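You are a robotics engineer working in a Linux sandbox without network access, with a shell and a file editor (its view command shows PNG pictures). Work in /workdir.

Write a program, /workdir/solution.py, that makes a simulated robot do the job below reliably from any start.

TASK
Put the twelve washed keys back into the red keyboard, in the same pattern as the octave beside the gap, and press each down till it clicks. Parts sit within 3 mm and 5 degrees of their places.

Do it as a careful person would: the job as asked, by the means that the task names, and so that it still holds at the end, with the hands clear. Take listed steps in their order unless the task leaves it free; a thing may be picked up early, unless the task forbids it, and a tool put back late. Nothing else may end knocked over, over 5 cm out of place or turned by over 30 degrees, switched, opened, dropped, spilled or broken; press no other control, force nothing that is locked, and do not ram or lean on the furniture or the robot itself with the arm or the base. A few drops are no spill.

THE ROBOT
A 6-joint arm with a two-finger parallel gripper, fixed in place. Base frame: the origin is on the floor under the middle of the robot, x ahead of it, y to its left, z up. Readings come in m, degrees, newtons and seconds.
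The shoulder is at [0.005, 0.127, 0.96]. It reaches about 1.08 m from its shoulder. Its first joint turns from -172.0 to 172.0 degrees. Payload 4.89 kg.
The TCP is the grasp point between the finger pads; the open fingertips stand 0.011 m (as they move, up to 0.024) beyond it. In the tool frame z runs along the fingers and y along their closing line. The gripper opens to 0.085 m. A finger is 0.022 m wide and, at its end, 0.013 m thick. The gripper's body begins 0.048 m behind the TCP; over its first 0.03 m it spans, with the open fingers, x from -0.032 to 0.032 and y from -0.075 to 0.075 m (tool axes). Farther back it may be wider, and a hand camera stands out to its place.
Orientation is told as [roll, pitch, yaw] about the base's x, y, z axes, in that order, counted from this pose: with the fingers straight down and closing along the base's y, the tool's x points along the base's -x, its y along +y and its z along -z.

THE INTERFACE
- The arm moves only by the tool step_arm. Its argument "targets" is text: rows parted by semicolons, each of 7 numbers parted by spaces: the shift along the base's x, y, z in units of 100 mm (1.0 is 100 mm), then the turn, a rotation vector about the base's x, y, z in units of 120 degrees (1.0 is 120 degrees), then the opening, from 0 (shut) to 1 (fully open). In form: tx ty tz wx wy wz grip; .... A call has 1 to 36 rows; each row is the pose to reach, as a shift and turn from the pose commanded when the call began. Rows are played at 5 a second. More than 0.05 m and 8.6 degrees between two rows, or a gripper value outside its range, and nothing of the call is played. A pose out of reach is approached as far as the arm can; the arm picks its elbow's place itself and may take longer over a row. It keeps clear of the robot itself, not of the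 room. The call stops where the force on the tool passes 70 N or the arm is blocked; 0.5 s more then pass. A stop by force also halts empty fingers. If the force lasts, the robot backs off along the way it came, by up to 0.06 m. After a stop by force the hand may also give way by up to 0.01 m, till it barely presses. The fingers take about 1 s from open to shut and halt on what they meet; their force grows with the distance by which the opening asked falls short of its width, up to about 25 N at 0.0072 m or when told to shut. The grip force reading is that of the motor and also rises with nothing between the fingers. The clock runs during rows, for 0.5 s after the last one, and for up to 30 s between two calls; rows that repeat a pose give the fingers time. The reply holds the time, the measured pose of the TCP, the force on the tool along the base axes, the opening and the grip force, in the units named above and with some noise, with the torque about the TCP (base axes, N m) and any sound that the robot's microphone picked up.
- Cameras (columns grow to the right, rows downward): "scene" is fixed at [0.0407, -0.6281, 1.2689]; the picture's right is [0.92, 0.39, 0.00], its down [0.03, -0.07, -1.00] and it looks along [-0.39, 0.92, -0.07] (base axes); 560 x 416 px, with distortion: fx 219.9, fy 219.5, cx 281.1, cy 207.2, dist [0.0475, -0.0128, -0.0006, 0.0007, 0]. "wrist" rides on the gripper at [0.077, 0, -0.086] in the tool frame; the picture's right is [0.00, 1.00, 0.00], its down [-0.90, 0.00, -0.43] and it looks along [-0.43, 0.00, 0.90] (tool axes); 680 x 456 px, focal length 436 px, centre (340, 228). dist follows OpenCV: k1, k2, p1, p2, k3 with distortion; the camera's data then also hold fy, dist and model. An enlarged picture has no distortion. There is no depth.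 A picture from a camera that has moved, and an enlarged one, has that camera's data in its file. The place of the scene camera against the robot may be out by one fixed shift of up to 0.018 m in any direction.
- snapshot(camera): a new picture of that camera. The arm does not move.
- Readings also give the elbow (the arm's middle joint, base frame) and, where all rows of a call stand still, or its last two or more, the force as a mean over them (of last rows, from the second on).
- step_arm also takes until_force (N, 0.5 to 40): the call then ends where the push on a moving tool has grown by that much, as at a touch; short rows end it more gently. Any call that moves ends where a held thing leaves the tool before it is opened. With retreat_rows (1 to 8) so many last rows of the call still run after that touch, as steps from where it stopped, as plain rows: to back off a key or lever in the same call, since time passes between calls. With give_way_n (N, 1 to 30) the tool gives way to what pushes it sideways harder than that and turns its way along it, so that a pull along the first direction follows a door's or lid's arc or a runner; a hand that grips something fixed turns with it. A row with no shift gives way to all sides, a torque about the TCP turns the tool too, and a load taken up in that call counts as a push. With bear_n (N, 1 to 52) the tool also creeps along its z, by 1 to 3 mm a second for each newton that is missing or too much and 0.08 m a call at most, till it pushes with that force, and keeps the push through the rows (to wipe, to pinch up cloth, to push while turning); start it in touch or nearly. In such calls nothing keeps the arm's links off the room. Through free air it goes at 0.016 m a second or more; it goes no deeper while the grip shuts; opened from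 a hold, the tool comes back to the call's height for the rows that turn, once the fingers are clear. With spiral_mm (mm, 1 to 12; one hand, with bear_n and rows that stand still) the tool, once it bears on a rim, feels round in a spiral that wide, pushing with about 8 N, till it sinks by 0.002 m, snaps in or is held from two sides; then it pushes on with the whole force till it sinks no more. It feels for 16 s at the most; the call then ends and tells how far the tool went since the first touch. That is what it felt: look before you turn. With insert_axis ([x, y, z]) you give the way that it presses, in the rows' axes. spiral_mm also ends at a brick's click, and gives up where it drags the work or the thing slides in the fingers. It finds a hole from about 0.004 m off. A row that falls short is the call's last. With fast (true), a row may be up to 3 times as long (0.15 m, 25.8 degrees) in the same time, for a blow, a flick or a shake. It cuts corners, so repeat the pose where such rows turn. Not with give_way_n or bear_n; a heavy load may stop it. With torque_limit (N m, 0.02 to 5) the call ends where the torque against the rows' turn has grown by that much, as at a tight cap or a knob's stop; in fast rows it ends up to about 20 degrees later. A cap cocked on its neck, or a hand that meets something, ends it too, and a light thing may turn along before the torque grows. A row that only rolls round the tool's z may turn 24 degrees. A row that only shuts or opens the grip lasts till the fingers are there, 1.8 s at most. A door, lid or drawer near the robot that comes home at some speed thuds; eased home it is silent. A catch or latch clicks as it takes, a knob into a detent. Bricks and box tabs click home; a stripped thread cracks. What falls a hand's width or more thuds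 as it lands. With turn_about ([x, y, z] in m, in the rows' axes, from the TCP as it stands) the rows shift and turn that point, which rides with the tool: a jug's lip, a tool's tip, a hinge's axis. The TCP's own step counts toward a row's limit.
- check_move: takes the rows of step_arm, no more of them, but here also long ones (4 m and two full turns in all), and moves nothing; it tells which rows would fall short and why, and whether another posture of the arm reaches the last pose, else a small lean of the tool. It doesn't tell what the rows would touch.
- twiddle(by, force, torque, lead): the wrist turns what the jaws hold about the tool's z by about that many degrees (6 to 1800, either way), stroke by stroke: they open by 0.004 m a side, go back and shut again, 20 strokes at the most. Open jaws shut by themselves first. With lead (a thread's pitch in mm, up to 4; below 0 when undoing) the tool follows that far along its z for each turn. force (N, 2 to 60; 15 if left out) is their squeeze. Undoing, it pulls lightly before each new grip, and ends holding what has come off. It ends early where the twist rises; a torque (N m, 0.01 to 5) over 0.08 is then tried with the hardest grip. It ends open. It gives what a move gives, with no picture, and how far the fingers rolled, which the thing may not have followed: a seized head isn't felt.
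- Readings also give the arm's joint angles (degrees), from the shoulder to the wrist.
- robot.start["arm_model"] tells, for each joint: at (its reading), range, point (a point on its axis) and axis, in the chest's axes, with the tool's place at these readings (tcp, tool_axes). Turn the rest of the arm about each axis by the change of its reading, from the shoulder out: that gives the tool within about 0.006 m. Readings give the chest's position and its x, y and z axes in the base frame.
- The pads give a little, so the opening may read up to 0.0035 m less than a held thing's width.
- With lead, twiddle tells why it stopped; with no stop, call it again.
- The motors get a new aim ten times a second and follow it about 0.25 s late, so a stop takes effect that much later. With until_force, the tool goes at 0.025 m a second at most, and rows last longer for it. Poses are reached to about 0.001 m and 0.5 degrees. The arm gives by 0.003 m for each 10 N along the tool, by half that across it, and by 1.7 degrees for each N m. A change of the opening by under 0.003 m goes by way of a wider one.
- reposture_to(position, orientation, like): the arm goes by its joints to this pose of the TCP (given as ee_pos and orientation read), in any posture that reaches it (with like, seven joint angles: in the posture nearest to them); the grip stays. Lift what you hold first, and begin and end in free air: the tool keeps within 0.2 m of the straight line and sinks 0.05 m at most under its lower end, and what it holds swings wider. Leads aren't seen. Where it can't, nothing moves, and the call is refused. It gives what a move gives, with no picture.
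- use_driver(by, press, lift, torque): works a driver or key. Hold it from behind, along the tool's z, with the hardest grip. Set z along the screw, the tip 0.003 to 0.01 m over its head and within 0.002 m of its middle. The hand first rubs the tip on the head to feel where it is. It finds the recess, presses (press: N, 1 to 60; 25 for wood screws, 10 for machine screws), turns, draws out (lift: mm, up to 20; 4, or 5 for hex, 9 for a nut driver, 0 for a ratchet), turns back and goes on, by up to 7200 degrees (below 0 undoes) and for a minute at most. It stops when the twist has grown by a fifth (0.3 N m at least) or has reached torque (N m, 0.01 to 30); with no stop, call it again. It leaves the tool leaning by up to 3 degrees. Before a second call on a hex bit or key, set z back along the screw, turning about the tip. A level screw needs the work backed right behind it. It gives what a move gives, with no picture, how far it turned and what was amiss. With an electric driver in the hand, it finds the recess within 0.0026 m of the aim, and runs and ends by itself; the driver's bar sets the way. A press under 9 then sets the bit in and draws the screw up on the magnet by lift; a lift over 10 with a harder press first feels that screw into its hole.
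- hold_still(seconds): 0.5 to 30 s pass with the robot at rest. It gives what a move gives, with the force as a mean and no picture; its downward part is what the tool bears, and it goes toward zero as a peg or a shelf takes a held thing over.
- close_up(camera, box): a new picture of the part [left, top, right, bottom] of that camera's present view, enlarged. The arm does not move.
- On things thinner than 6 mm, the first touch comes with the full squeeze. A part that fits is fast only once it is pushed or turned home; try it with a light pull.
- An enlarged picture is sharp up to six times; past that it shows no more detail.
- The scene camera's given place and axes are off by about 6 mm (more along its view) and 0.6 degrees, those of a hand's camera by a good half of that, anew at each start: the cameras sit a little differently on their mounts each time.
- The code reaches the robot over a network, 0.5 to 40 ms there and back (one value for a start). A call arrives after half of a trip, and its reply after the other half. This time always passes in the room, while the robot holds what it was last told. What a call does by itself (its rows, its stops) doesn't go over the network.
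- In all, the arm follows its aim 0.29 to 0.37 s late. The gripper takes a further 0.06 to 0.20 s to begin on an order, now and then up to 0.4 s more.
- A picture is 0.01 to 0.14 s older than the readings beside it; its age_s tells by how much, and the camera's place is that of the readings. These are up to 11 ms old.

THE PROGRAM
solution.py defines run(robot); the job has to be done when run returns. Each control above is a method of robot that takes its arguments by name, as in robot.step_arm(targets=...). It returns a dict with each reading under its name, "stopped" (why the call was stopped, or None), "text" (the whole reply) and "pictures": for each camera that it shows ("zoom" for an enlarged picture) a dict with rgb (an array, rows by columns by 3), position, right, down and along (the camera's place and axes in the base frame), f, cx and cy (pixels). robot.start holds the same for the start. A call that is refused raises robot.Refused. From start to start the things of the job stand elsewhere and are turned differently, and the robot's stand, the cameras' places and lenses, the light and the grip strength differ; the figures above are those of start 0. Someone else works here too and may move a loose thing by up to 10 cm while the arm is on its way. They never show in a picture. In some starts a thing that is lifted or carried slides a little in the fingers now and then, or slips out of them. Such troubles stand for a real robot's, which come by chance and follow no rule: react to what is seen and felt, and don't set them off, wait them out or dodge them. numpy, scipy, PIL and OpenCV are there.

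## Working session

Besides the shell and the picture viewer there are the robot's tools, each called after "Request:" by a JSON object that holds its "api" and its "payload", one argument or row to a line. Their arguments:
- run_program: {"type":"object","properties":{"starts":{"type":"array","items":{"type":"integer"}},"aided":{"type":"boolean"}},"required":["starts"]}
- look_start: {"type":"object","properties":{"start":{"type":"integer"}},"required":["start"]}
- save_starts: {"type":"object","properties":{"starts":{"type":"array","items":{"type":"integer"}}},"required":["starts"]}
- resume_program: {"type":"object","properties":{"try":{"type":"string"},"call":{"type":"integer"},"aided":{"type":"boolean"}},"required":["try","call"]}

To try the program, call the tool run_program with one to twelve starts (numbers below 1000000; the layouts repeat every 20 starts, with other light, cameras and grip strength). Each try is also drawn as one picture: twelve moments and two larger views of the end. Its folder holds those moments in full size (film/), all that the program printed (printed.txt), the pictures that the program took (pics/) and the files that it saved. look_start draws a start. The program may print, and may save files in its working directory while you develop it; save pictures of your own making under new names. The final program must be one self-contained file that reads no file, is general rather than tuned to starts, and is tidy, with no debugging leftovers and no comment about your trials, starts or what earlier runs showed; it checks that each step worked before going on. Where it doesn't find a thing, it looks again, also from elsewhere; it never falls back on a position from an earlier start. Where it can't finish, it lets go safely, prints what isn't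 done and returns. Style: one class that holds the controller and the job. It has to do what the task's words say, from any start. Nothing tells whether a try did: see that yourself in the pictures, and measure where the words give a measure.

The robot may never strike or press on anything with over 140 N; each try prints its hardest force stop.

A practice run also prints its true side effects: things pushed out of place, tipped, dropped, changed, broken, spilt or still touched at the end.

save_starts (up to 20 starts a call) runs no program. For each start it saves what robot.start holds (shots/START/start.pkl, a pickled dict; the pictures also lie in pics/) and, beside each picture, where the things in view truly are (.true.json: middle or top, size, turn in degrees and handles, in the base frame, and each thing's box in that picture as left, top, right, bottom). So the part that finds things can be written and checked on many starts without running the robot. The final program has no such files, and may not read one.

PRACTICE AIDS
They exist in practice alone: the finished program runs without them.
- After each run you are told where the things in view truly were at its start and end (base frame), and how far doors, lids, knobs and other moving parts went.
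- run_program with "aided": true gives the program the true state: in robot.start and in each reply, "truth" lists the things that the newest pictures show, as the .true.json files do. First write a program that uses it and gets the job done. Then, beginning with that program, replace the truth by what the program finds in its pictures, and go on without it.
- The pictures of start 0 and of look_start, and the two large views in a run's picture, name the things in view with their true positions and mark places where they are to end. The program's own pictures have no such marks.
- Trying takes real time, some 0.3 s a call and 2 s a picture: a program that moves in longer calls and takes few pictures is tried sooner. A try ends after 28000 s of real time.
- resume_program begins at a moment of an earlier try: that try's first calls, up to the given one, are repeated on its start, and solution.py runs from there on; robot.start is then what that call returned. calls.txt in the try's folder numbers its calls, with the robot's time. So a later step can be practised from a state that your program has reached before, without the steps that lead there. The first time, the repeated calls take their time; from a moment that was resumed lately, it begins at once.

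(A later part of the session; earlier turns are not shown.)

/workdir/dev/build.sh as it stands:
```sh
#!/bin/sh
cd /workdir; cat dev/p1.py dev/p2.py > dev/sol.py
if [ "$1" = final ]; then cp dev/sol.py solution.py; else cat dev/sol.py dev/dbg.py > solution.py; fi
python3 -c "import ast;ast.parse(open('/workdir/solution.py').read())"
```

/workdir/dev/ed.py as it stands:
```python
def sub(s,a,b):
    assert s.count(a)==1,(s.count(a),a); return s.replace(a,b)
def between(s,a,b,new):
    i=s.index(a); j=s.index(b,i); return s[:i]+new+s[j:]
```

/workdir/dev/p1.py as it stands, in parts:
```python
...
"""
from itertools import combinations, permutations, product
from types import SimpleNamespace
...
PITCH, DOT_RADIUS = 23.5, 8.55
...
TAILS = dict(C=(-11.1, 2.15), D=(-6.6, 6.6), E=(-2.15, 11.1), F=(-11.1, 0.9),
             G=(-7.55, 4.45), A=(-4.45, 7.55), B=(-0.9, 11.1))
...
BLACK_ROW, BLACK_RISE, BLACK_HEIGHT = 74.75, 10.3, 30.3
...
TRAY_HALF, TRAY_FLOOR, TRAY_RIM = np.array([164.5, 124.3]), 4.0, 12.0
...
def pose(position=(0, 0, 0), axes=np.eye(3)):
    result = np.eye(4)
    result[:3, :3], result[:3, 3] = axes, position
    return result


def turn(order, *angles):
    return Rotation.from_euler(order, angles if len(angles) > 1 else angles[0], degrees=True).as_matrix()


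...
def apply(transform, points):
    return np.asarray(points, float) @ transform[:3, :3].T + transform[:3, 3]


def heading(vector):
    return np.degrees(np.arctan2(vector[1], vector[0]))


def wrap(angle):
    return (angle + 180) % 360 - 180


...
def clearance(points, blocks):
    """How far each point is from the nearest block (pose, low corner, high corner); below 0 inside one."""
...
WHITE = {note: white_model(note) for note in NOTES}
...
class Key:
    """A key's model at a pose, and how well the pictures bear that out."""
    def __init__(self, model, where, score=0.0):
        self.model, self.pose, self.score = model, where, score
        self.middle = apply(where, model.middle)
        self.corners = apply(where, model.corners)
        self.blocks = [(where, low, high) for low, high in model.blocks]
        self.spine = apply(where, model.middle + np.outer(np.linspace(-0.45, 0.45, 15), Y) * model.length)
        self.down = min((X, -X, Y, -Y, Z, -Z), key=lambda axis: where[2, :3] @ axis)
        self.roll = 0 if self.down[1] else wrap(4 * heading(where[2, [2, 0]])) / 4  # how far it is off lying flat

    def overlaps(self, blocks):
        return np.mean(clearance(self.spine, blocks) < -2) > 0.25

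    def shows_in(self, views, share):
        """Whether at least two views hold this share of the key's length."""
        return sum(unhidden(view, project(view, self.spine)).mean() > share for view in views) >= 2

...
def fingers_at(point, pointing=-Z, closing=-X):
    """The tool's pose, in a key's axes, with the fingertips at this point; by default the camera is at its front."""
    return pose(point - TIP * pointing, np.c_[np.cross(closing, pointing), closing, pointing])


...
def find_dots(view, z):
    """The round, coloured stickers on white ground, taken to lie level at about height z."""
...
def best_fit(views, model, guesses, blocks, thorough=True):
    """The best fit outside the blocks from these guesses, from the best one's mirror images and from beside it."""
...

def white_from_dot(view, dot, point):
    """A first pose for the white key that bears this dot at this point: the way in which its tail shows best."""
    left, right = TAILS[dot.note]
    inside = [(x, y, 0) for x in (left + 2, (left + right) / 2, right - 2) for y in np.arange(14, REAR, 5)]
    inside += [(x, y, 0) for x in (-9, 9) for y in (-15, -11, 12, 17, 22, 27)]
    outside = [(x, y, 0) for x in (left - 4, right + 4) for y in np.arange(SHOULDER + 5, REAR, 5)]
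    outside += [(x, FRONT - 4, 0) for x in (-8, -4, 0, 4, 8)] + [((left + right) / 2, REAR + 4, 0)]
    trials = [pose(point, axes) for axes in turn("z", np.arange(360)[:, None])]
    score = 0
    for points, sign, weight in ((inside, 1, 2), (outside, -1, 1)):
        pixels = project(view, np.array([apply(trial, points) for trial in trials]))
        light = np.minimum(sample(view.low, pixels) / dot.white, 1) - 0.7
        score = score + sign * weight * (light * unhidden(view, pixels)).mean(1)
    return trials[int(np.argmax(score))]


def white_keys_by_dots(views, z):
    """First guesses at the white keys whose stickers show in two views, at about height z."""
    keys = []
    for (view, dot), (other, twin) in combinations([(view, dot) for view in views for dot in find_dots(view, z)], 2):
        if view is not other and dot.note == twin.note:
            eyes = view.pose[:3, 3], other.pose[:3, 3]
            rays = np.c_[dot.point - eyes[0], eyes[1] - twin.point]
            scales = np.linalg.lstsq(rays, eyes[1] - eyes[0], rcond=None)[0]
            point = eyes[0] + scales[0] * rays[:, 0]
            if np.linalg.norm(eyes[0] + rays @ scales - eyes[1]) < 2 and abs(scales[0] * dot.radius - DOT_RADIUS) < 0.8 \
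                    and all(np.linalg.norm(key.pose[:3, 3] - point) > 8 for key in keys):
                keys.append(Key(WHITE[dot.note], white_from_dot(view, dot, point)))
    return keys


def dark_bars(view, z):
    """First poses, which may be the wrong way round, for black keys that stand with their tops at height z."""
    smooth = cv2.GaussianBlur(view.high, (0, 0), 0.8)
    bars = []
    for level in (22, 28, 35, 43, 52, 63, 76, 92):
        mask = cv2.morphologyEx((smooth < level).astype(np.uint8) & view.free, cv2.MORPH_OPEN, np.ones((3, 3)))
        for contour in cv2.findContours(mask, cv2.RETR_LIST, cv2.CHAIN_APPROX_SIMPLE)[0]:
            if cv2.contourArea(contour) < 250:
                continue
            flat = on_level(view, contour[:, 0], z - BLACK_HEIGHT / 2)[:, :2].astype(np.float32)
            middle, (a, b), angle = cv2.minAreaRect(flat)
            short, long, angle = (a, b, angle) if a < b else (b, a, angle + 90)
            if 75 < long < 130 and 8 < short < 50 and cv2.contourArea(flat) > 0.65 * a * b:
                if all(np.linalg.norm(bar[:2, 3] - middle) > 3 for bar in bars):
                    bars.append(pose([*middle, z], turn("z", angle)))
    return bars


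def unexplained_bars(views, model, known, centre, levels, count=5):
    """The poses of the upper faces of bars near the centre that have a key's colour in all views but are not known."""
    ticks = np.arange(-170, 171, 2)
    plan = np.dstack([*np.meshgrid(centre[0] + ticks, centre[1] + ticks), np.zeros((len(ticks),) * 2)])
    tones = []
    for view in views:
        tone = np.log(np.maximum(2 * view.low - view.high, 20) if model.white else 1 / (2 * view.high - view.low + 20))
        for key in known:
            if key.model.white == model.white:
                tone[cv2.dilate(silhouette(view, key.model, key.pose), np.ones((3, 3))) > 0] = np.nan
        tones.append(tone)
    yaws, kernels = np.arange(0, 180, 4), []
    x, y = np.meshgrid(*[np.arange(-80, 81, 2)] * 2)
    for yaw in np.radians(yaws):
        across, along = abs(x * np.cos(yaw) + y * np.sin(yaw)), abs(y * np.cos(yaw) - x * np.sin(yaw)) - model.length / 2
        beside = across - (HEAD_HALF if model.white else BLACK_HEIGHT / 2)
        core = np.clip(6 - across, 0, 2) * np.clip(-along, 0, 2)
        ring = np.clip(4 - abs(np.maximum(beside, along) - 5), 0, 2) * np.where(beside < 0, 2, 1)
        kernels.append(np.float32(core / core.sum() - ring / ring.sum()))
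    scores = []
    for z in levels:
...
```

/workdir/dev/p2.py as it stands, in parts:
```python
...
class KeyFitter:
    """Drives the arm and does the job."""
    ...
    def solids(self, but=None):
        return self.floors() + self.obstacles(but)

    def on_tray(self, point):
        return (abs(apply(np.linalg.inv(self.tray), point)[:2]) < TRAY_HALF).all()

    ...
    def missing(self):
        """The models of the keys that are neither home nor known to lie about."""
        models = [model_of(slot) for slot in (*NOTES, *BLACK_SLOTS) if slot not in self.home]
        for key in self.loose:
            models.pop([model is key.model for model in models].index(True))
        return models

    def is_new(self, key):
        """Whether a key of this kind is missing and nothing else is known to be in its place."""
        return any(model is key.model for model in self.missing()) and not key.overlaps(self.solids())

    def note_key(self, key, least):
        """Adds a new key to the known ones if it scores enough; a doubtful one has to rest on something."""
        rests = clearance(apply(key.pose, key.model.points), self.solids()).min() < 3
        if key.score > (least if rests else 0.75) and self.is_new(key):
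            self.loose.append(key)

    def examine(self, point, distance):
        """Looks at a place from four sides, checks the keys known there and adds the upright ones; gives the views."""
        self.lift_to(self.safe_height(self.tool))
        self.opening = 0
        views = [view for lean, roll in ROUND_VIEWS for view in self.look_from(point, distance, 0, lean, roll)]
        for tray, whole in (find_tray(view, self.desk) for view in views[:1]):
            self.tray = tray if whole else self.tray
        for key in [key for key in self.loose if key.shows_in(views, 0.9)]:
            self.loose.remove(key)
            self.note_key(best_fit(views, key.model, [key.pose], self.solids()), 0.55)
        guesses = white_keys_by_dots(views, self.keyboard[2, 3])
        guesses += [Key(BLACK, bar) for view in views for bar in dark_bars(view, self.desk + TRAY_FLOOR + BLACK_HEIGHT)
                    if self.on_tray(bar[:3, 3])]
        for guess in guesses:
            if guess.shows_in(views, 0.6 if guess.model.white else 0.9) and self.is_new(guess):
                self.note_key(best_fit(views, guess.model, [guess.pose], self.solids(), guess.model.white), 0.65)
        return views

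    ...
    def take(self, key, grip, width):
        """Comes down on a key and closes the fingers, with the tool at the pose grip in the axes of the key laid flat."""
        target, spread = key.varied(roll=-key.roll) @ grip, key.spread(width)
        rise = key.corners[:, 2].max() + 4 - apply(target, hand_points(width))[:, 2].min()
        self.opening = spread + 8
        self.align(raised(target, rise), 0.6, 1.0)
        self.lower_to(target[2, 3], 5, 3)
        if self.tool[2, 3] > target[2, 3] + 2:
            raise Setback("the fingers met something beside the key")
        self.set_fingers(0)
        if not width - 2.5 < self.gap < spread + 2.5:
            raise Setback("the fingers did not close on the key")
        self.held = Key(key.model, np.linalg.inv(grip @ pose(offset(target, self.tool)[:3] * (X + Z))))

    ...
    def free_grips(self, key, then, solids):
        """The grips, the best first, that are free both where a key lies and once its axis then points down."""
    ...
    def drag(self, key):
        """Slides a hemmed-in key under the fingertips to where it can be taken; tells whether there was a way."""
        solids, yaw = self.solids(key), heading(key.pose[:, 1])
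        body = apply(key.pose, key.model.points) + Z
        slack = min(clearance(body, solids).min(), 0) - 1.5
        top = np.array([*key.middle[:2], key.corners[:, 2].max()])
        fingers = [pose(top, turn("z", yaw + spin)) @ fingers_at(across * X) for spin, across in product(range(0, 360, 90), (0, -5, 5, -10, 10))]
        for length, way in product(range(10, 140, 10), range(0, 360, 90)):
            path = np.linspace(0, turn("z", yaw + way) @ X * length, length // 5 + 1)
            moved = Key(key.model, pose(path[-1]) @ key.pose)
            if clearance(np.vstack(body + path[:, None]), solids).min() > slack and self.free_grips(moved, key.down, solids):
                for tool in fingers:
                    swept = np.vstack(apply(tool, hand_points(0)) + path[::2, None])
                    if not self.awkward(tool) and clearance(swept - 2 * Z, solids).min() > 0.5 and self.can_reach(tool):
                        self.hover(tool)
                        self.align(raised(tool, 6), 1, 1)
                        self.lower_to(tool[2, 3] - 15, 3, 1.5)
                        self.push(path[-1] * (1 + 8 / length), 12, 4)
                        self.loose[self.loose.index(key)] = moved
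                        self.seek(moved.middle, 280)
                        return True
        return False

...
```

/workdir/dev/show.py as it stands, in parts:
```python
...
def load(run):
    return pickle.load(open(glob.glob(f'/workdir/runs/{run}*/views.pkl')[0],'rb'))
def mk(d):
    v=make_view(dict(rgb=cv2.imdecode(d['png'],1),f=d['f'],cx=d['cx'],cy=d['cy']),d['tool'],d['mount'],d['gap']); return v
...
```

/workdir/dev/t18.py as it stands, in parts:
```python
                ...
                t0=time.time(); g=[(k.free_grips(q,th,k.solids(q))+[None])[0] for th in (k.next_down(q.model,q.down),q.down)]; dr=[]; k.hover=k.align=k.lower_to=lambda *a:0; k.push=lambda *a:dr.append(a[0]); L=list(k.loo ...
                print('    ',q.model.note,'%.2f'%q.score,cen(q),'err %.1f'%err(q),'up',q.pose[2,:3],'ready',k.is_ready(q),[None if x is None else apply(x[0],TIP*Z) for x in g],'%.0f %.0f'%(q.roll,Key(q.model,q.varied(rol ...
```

```bash
cd /workdir/dev; python3 - <<'E'
from ed import *
s=open('p1.py').read()
s=sub(s,"wrap(4 * heading(where[2, [2, 0]])) / 4  # how far it is off lying flat","wrap(4 * heading(where[2, [2, 0]])) / 4  # the turn that lays it flat")
open('p1.py','w').write(s)
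s=open('p2.py').read().replace("roll=-key.roll","roll=key.roll"); open('p2.py','w').write(s)
s=open('t18.py').read().replace("roll=-q.roll","roll=q.roll"); open('t18.py','w').write(s)
E
./build.sh; cat > t19.py <<'E'
from show import *
np.set_printoptions(precision=1,suppress=True,linewidth=170)
def setup(r,n):
    V=load(r); k=KeyFitter.__new__(KeyFitter); k.keyboard=V[9]['keyboard']; k.home=[]; k.held=None; k.axis=np.array([60.,0]); k.opening=0
    k.loose,k.tray=pickle.load(open(f'/tmp/{r}_{n}.pkl','rb')); return k,[mk(V[i]) for i in range(n,n+3)]
k,views=setup('018_start9',13); k.loose=[q for q in k.loose if q.model.note!='G']
print([[(d.note,round(d.radius,1)) for d in find_dots(v,756)] for v in views])
for g in white_keys_by_dots(views,756):
    if g.model.note=='G':
        b=best_fit(views,g.model,[g.pose],k.solids()); print(g.pose[:3,3],heading(g.pose[:,1]),g.overlaps(k.solids()),b.score,b.middle)
k,views=setup('018_start3',13); q=[q for q in k.loose if q.model.note=='B'][0]; inv=np.linalg.inv(k.keyboard)
print((inv@q.pose)[:3],(inv@k.tray)[:3,3]); S=k.solids(q); body=apply(q.pose,q.model.points)+Z
print(clearance(body,S).min())
for L in (20,40,60,80,100,120):
  for sg in (-1,1):
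    d=k.keyboard[:3,1]*L*sg; m=Key(q.model,pose(d)@q.pose); print(L*sg,round(clearance(body+d,S).min(),1),len(k.free_grips(m,q.down,S)),end='; ')
E
python3 t19.py
```

```text
[[('C', np.float64(8.6)), ('G', np.float64(8.8)), ('C', np.float64(8.8)), ('B', np.float64(8.6)), ('A', np.float64(8.5)), ('F', np.float64(8.5)), ('G', np.float64(8.5)), ('E', np.float64(8.5)), ('D', np.float64(8.5)), ('C', np.float64(8.4))], [('C', np.float64(8.6)), ('C', np.float64(8.8)), ('B', np.float64(8.6)), ('A', np.float64(8.4)), ('E', np.float64(8.8)), ('G', np.float64(8.4)), ('F', np.float64(8.5)), ('D', np.float64(8.6)), ('C', np.float64(8.3))], [('C', np.float64(9.0)), ('C', np.float64(8.6)), ('B', np.float64(8.7)), ('A', np.float64(8.6)), ('F', np.float64(8.6)), ('G', np.float64(8.5)), ('E', np.float64(8.5))]]
[ 48.8 777.1 756.6] 139.0 True 0.0 [  9.6 807.2 744.6]
[[ -1.    0.1  -0.  209.4]
 [  0.1   1.    0.   -4.5]
 [  0.    0.   -1.  -36.5]] [388.9  76.2 -36. ]
0.024798627759423653
-20 0.0 0; 20 0.0 0; -40 -0.4 2; 40 0.0 0; -60 -1.0 12; 60 0.0 0; -80 0.0 16; 80 0.0 0; -100 0.0 26; 100 0.0 0; -120 0.0 36; 120 0.0 8; 
```

```bash
cd /workdir/dev; python3 - <<'E'
from ed import *
s=open('p1.py').read()
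s=sub(s,"from itertools import combinations, permutations, product","from itertools import permutations, product")
s=between(s,"def white_keys_by_dots","def dark_bars(","")
s=between(s,"def white_from_dot","    left, right = TAILS[dot.note]",'''def white_from_dot(view, dot):
    """First poses for the white key that bears this dot: about as far as its size tells, the way its tail shows best."""
''')
s=sub(s,"trials = [pose(point, axes) for","trials = [pose(dot.point, axes) for")
s=sub(s,"    return trials[int(np.argmax(score))]\n","    eye, axes = view.pose[:3, 3], trials[int(np.argmax(score))][:3, :3]\n    return [pose(eye + (dot.point - eye) * DOT_RADIUS / dot.radius * scale, axes) for scale in (0.97, 1, 1.03)]\n")
open('p1.py','w').write(s)
s=open('p2.py').read()
s=between(s,"        guesses = white_keys_by_dots","        return views",'''        for view in views:
            for dot in find_dots(view, self.keyboard[2, 3]):
                if self.lacks(WHITE[dot.note]):
                    self.note_key(best_fit(views, WHITE[dot.note], white_from_dot(view, dot), self.solids(), False), 0.65)
            for guess in (Key(BLACK, bar) for bar in dark_bars(view, self.desk + TRAY_FLOOR + BLACK_HEIGHT)):
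                if self.on_tray(guess.middle) and guess.shows_in(views, 0.9) and self.is_new(guess):
                    self.note_key(best_fit(views, BLACK, [guess.pose], self.solids(), False), 0.65)
''')
s=sub(s,'''    def is_new(self, key):''','''    def lacks(self, model):
        return any(other is model for other in self.missing())

    def is_new(self, key):''')
s=sub(s,"return any(model is key.model for model in self.missing()) and not key.overlaps","return self.lacks(key.model) and not key.overlaps")
s=sub(s,"solids, yaw = self.solids(key), heading(key.pose[:, 1])","solids, yaw = self.solids(key), heading(self.keyboard[:, 1])")
s=sub(s,"fingers = [pose(top, turn(\"z\", yaw + spin)) @ fingers_at(across * X) for spin, across in product(range(0, 360, 90), (0, -5, 5, -10, 10))]",
 "fingers = [pose(top, turn(\"z\", yaw + spin)) @ fingers_at(across * Y)\n                   for across, spin in product((0, -4, 4, -8, 8, -12, 12), range(0, 360, 90))]")
open('p2.py','w').write(s)
s=open('dbg.py').read()
s=sub(s,'"push",','"push", "lacks",')
open('dbg.py','w').write(s)
E
./build.sh; (N=2 timeout 500 python3 -u t18.py 018_start9 018_start3 > /tmp/a.txt 2>&1 & N=3 timeout 500 python3 -u t18.py 018_start18 > /tmp/b.txt 2>&1; wait); cat /tmp/a.txt /tmp/b.txt | sed 's/array//g' | cut -c1-160
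```

```text
True
018_start9 10
C 9 1.0s missing ##
     C 1.05 [143.1 746.3 757.9] err 0.3 up [-0. -0.  1.] ready False [([-4.5, 45. , -7. ]), ([-4.5, 45. , -7. ])] -0 0 [] 0.4s
G 13 2.6s missing ##
     G 1.02 [203.5 679.3 766.8] err 0.6 up [-0.   0.2  1. ] ready True [([ -1.5,  45. , -17. ]), ([ -1.5,  45. , -17. ])] -1 0 [] 0.4s
True
018_start3 10
F 9 3.4s missing 
     F 0.92 [180.2 591.9 770.2] err 0.3 up [0. 0. 1.] ready True [([ -5.1,  45. , -17. ]), ([ -5.1,  45. , -17. ])] 0 0 [] 0.4s
     None 0.82 [362.4 567.3 738.9] err 0.5 up [ 0. -0.  1.] ready True [([  0.,   0., -17.]), ([  0.,   0., -17.])] 0 0 [] 0.2s
     None 0.75 [323.2 606.4 739. ] err 0.4 up [-0. -0.  1.] ready True [([  0.,   0., -17.]), ([  0.,   0., -17.])] -0 0 [] 0.2s
B 13 13.0s missing 
     B 0.73 [200.1 576.3 730.3] err 0.5 up [ 0.  0. -1.] ready False [None, None] -2 0 [([-33.1, -34.8,   0. ])] 2.4s
True
018_start18 12
F 10 18.3s missing 
     F 0.65 [589.8 259.3 743.6] err 2.1 up [ 0.6 -0.1  0.8] ready False [([-5.1, 45. , -4. ]), ([-5.1, 45. , -4. ])] 40 -0 [] 0.3s
G 14 6.8s missing 
     G 1.02 [588.2 384.6 733.8] err 0.9 up [-0.  0.  1.] ready True [([-1.5, 45. , -7. ]), ([-1.5, 45. , -7. ])] -1 0 [] 0.4s
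D 18 9.5s missing 
     D 0.87 [589.8 511.  756. ] err 0.2 up [ 0.9 -0.   0.4] ready False [None, ([  0.6,  15. , -10. ])] -21 0 [] 0.2s
```

Request:
{"api": "run_program", "payload": {
  "starts": [0,1,3,5]
}}

```text
start 0: the program ran to its end; ended at 452 s after 267 calls; force stops 0; side effects: none; picture: runs/019_start0/film.png
truly, at the start (base frame, m): practice keyboard middle [0.155, 0.88, 0.75], turned -54.0 degrees; red dot key middle [0.361, 0.613, 0.734], turned -45.0 degrees; orange dot key middle [0.517, 0.457, 0.734], turned -45.0 degrees; yellow dot key middle [0.424, 0.551, 0.734], turned -45.0 degrees; green dot key middle [0.486, 0.489, 0.734], turned -45.0 degrees; blue dot key middle [0.33, 0.644, 0.734], turned -45.0 degrees; purple dot key middle [0.455, 0.52, 0.734], turned -45.0 degrees; pink dot key middle [0.392, 0.582, 0.734], turned -45.0 degrees; black key middle [0.429, 0.712, 0.739], turned -45.0 degrees; black key middle [0.468, 0.673, 0.739], turned -45.0 degrees; black key middle [0.507, 0.634, 0.739], turned -45.0 degrees; black key middle [0.546, 0.595, 0.739], turned -45.0 degrees; black key middle [0.585, 0.556, 0.739], turned -45.0 degrees; valve guard middle [0.605, 0.23, 0.747], turned 45.0 degrees; tall power valve middle [0.648, 0.139, 0.796], turned -70.0 degrees; short preamp valve middle [0.687, 0.178, 0.785], turned -65.0 degrees
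truly, at the end (base frame, m): practice keyboard middle [0.155, 0.88, 0.75], turned -54.0 degrees; red dot key middle [0.146, 0.846, 0.746], turned -54.0 degrees; orange dot key middle [0.16, 0.828, 0.746], turned -54.0 degrees; yellow dot key middle [0.173, 0.809, 0.746], turned -54.0 degrees; green dot key middle [0.187, 0.79, 0.746], turned -54.0 degrees; blue dot key middle [0.201, 0.771, 0.746], turned -54.0 degrees; purple dot key middle [0.215, 0.752, 0.746], turned -54.0 degrees; pink dot key middle [0.229, 0.733, 0.746], turned -54.0 degrees; black key middle [0.171, 0.854, 0.751], turned -54.0 degrees; black key middle [0.188, 0.831, 0.751], turned -53.0 degrees; black key middle [0.212, 0.798, 0.752], turned -54.0 degrees; black key middle [0.228, 0.776, 0.752], turned -54.0 degrees; black key middle [0.244, 0.754, 0.751], turned -54.0 degrees; keyboard leaflet middle [0.343, 1.047, 0.853], turned -45.0 degrees; drying tray middle [0.456, 0.583, 0.726], turned -45.0 degrees
Keys home: C D E F G A B C# D# F# G# A#

start 1: the program ran to its end; ended at 555 s after 359 calls; force stops 0; side effects: none; picture: runs/019_start1/film.png
truly, at the start (base frame, m): practice keyboard middle [0.064, 0.804, 0.75], turned -40.0 degrees; red dot key middle [0.291, 0.542, 0.734], turned -45.0 degrees; orange dot key middle [0.446, 0.387, 0.734], turned -45.0 degrees; yellow dot key middle [0.353, 0.48, 0.734], turned -45.0 degrees; green dot key middle [0.415, 0.418, 0.734], turned -45.0 degrees; blue dot key middle [0.26, 0.573, 0.734], turned -45.0 degrees; purple dot key middle [0.384, 0.449, 0.734], turned -45.0 degrees; pink dot key middle [0.322, 0.511, 0.734], turned -45.0 degrees; black key middle [0.359, 0.641, 0.739], turned -45.0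 degrees; black key middle [0.397, 0.602, 0.739], turned -45.0 degrees; black key middle [0.436, 0.564, 0.739], turned -45.0 degrees; black key middle [0.475, 0.525, 0.739], turned -45.0 degrees; black key middle [0.514, 0.486, 0.739], turned -45.0 degrees; bulbous rectifier valve middle [0.656, 0.147, 0.802], turned -15.0 degrees; tall power valve middle [0.577, 0.068, 0.796], turned -70.0 degrees; short preamp valve middle [0.617, 0.107, 0.785], turned -65.0 degrees
truly, at the end (base frame, m): practice keyboard middle [0.064, 0.804, 0.75], turned -40.0 degrees; red dot key middle [0.063, 0.769, 0.746], turned -40.0 degrees; orange dot key middle [0.081, 0.754, 0.746], turned -40.0 degrees; yellow dot key middle [0.099, 0.739, 0.746], turned -40.0 degrees; green dot key middle [0.117, 0.724, 0.746], turned -40.0 degrees; blue dot key middle [0.135, 0.709, 0.746], turned -40.0 degrees; purple dot key middle [0.153, 0.694, 0.746], turned -40.0 degrees; pink dot key middle [0.171, 0.679, 0.746], turned -40.0 degrees; black key middle [0.085, 0.782, 0.752], turned -40.0 degrees; black key middle [0.107, 0.764, 0.751], turned -40.0 degrees; black key middle [0.139, 0.738, 0.752], turned -40.0 degrees; black key middle [0.16, 0.721, 0.751], turned -40.0 degrees; black key middle [0.18, 0.704, 0.752], turned -40.0 degrees; keyboard leaflet middle [0.277, 0.964, 0.853], turned -47.0 degrees; drying tray middle [0.385, 0.513, 0.726], turned -45.0 degrees
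Setback: the fingers met something beside the key.
Keys home: C D E F A B G C# D# F# G# A#

start 3: the program ran to its end; ended at 498 s after 326 calls; force stops 0; side effects: none; picture: runs/019_start3/film.png
truly, at the start (base frame, m): practice keyboard middle [0.053, 0.761, 0.75], turned -44.0 degrees; red dot key middle [0.255, 0.507, 0.734], turned -45.0 degrees; orange dot key middle [0.411, 0.351, 0.734], turned -45.0 degrees; yellow dot key middle [0.317, 0.445, 0.734], turned -45.0 degrees; green dot key middle [0.38, 0.383, 0.734], turned -45.0 degrees; blue dot key middle [0.224, 0.538, 0.734], turned -45.0 degrees; purple dot key middle [0.349, 0.414, 0.734], turned -45.0 degrees; pink dot key middle [0.286, 0.476, 0.734], turned -45.0 degrees; black key middle [0.323, 0.606, 0.739], turned -45.0 degrees; black key middle [0.362, 0.567, 0.739], turned -45.0 degrees; black key middle [0.401, 0.528, 0.739], turned -45.0 degrees; black key middle [0.44, 0.489, 0.739], turned -45.0 degrees; black key middle [0.479, 0.45, 0.739], turned -45.0 degrees; drying tray middle [0.35, 0.477, 0.726], turned -45.0 degrees; keyboard leaflet middle [0.224, 0.933, 0.853], turned -42.0 degrees
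truly, at the end (base frame, m): practice keyboard middle [0.053, 0.761, 0.75], turned -44.0 degrees; red dot key middle [0.05, 0.726, 0.746], turned -44.0 degrees; orange dot key middle [0.067, 0.71, 0.746], turned -44.0 degrees; yellow dot key middle [0.084, 0.694, 0.746], turned -44.0 degrees; green dot key middle [0.101, 0.678, 0.746], turned -43.0 degrees; blue dot key middle [0.118, 0.661, 0.746], turned -44.0 degrees; purple dot key middle [0.135, 0.645, 0.746], turned -44.0 degrees; pink dot key middle [0.152, 0.629, 0.746], turned -44.0 degrees; black key middle [0.073, 0.738, 0.751], turned -43.0 degrees; black key middle [0.094, 0.718, 0.752], turned -43.0 degrees; black key middle [0.123, 0.69, 0.752], turned -44.0 degrees; black key middle [0.143, 0.671, 0.752], turned -44.0 degrees; black key middle [0.163, 0.653, 0.751], turned -44.0 degrees; keyboard leaflet middle [0.224, 0.933, 0.853], turned -42.0 degrees; drying tray middle [0.35, 0.477, 0.726], turned -45.0 degrees
Keys home: C D E F G A B C# D# F# G# A#

start 5: the program ran to its end; ended at 596 s after 372 calls; force stops 0; side effects: none; picture: runs/019_start5/film.png
truly, at the start (base frame, m): practice keyboard middle [0.065, 0.843, 0.75], turned -43.0 degrees; red dot key middle [0.255, 0.578, 0.734], turned -45.0 degrees; orange dot key middle [0.411, 0.422, 0.734], turned -45.0 degrees; yellow dot key middle [0.317, 0.515, 0.734], turned -45.0 degrees; green dot key middle [0.38, 0.453, 0.734], turned -45.0 degrees; blue dot key middle [0.224, 0.609, 0.734], turned -45.0 degrees; purple dot key middle [0.349, 0.484, 0.734], turned -45.0 degrees; pink dot key middle [0.286, 0.547, 0.734], turned -45.0 degrees; black key middle [0.323, 0.677, 0.739], turned -45.0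 degrees; black key middle [0.362, 0.638, 0.739], turned -45.0 degrees; black key middle [0.401, 0.599, 0.739], turned -45.0 degrees; black key middle [0.44, 0.56, 0.739], turned -45.0 degrees; black key middle [0.479, 0.521, 0.739], turned -45.0 degrees
truly, at the end (base frame, m): practice keyboard middle [0.065, 0.843, 0.75], turned -43.0 degrees; red dot key middle [0.062, 0.808, 0.746], turned -43.0 degrees; orange dot key middle [0.079, 0.792, 0.746], turned -43.0 degrees; yellow dot key middle [0.097, 0.776, 0.746], turned -43.0 degrees; green dot key middle [0.114, 0.76, 0.746], turned -43.0 degrees; blue dot key middle [0.131, 0.744, 0.746], turned -43.0 degrees; purple dot key middle [0.148, 0.728, 0.746], turned -43.0 degrees; pink dot key middle [0.165, 0.712, 0.746], turned -43.0 degrees; black key middle [0.086, 0.82, 0.751], turned -43.0 degrees; black key middle [0.107, 0.8, 0.751], turned -43.0 degrees; black key middle [0.137, 0.773, 0.752], turned -43.0 degrees; black key middle [0.156, 0.754, 0.752], turned -43.0 degrees; black key middle [0.176, 0.736, 0.751], turned -43.0 degrees; keyboard leaflet middle [0.235, 1.012, 0.853], turned -47.0 degrees; drying tray middle [0.35, 0.548, 0.726], turned -45.0 degrees
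Setback: the key would not go into its slot.
Setback: the key is no longer where it was.
Keys home: C D E F G A B C# D# F# G# A#
```

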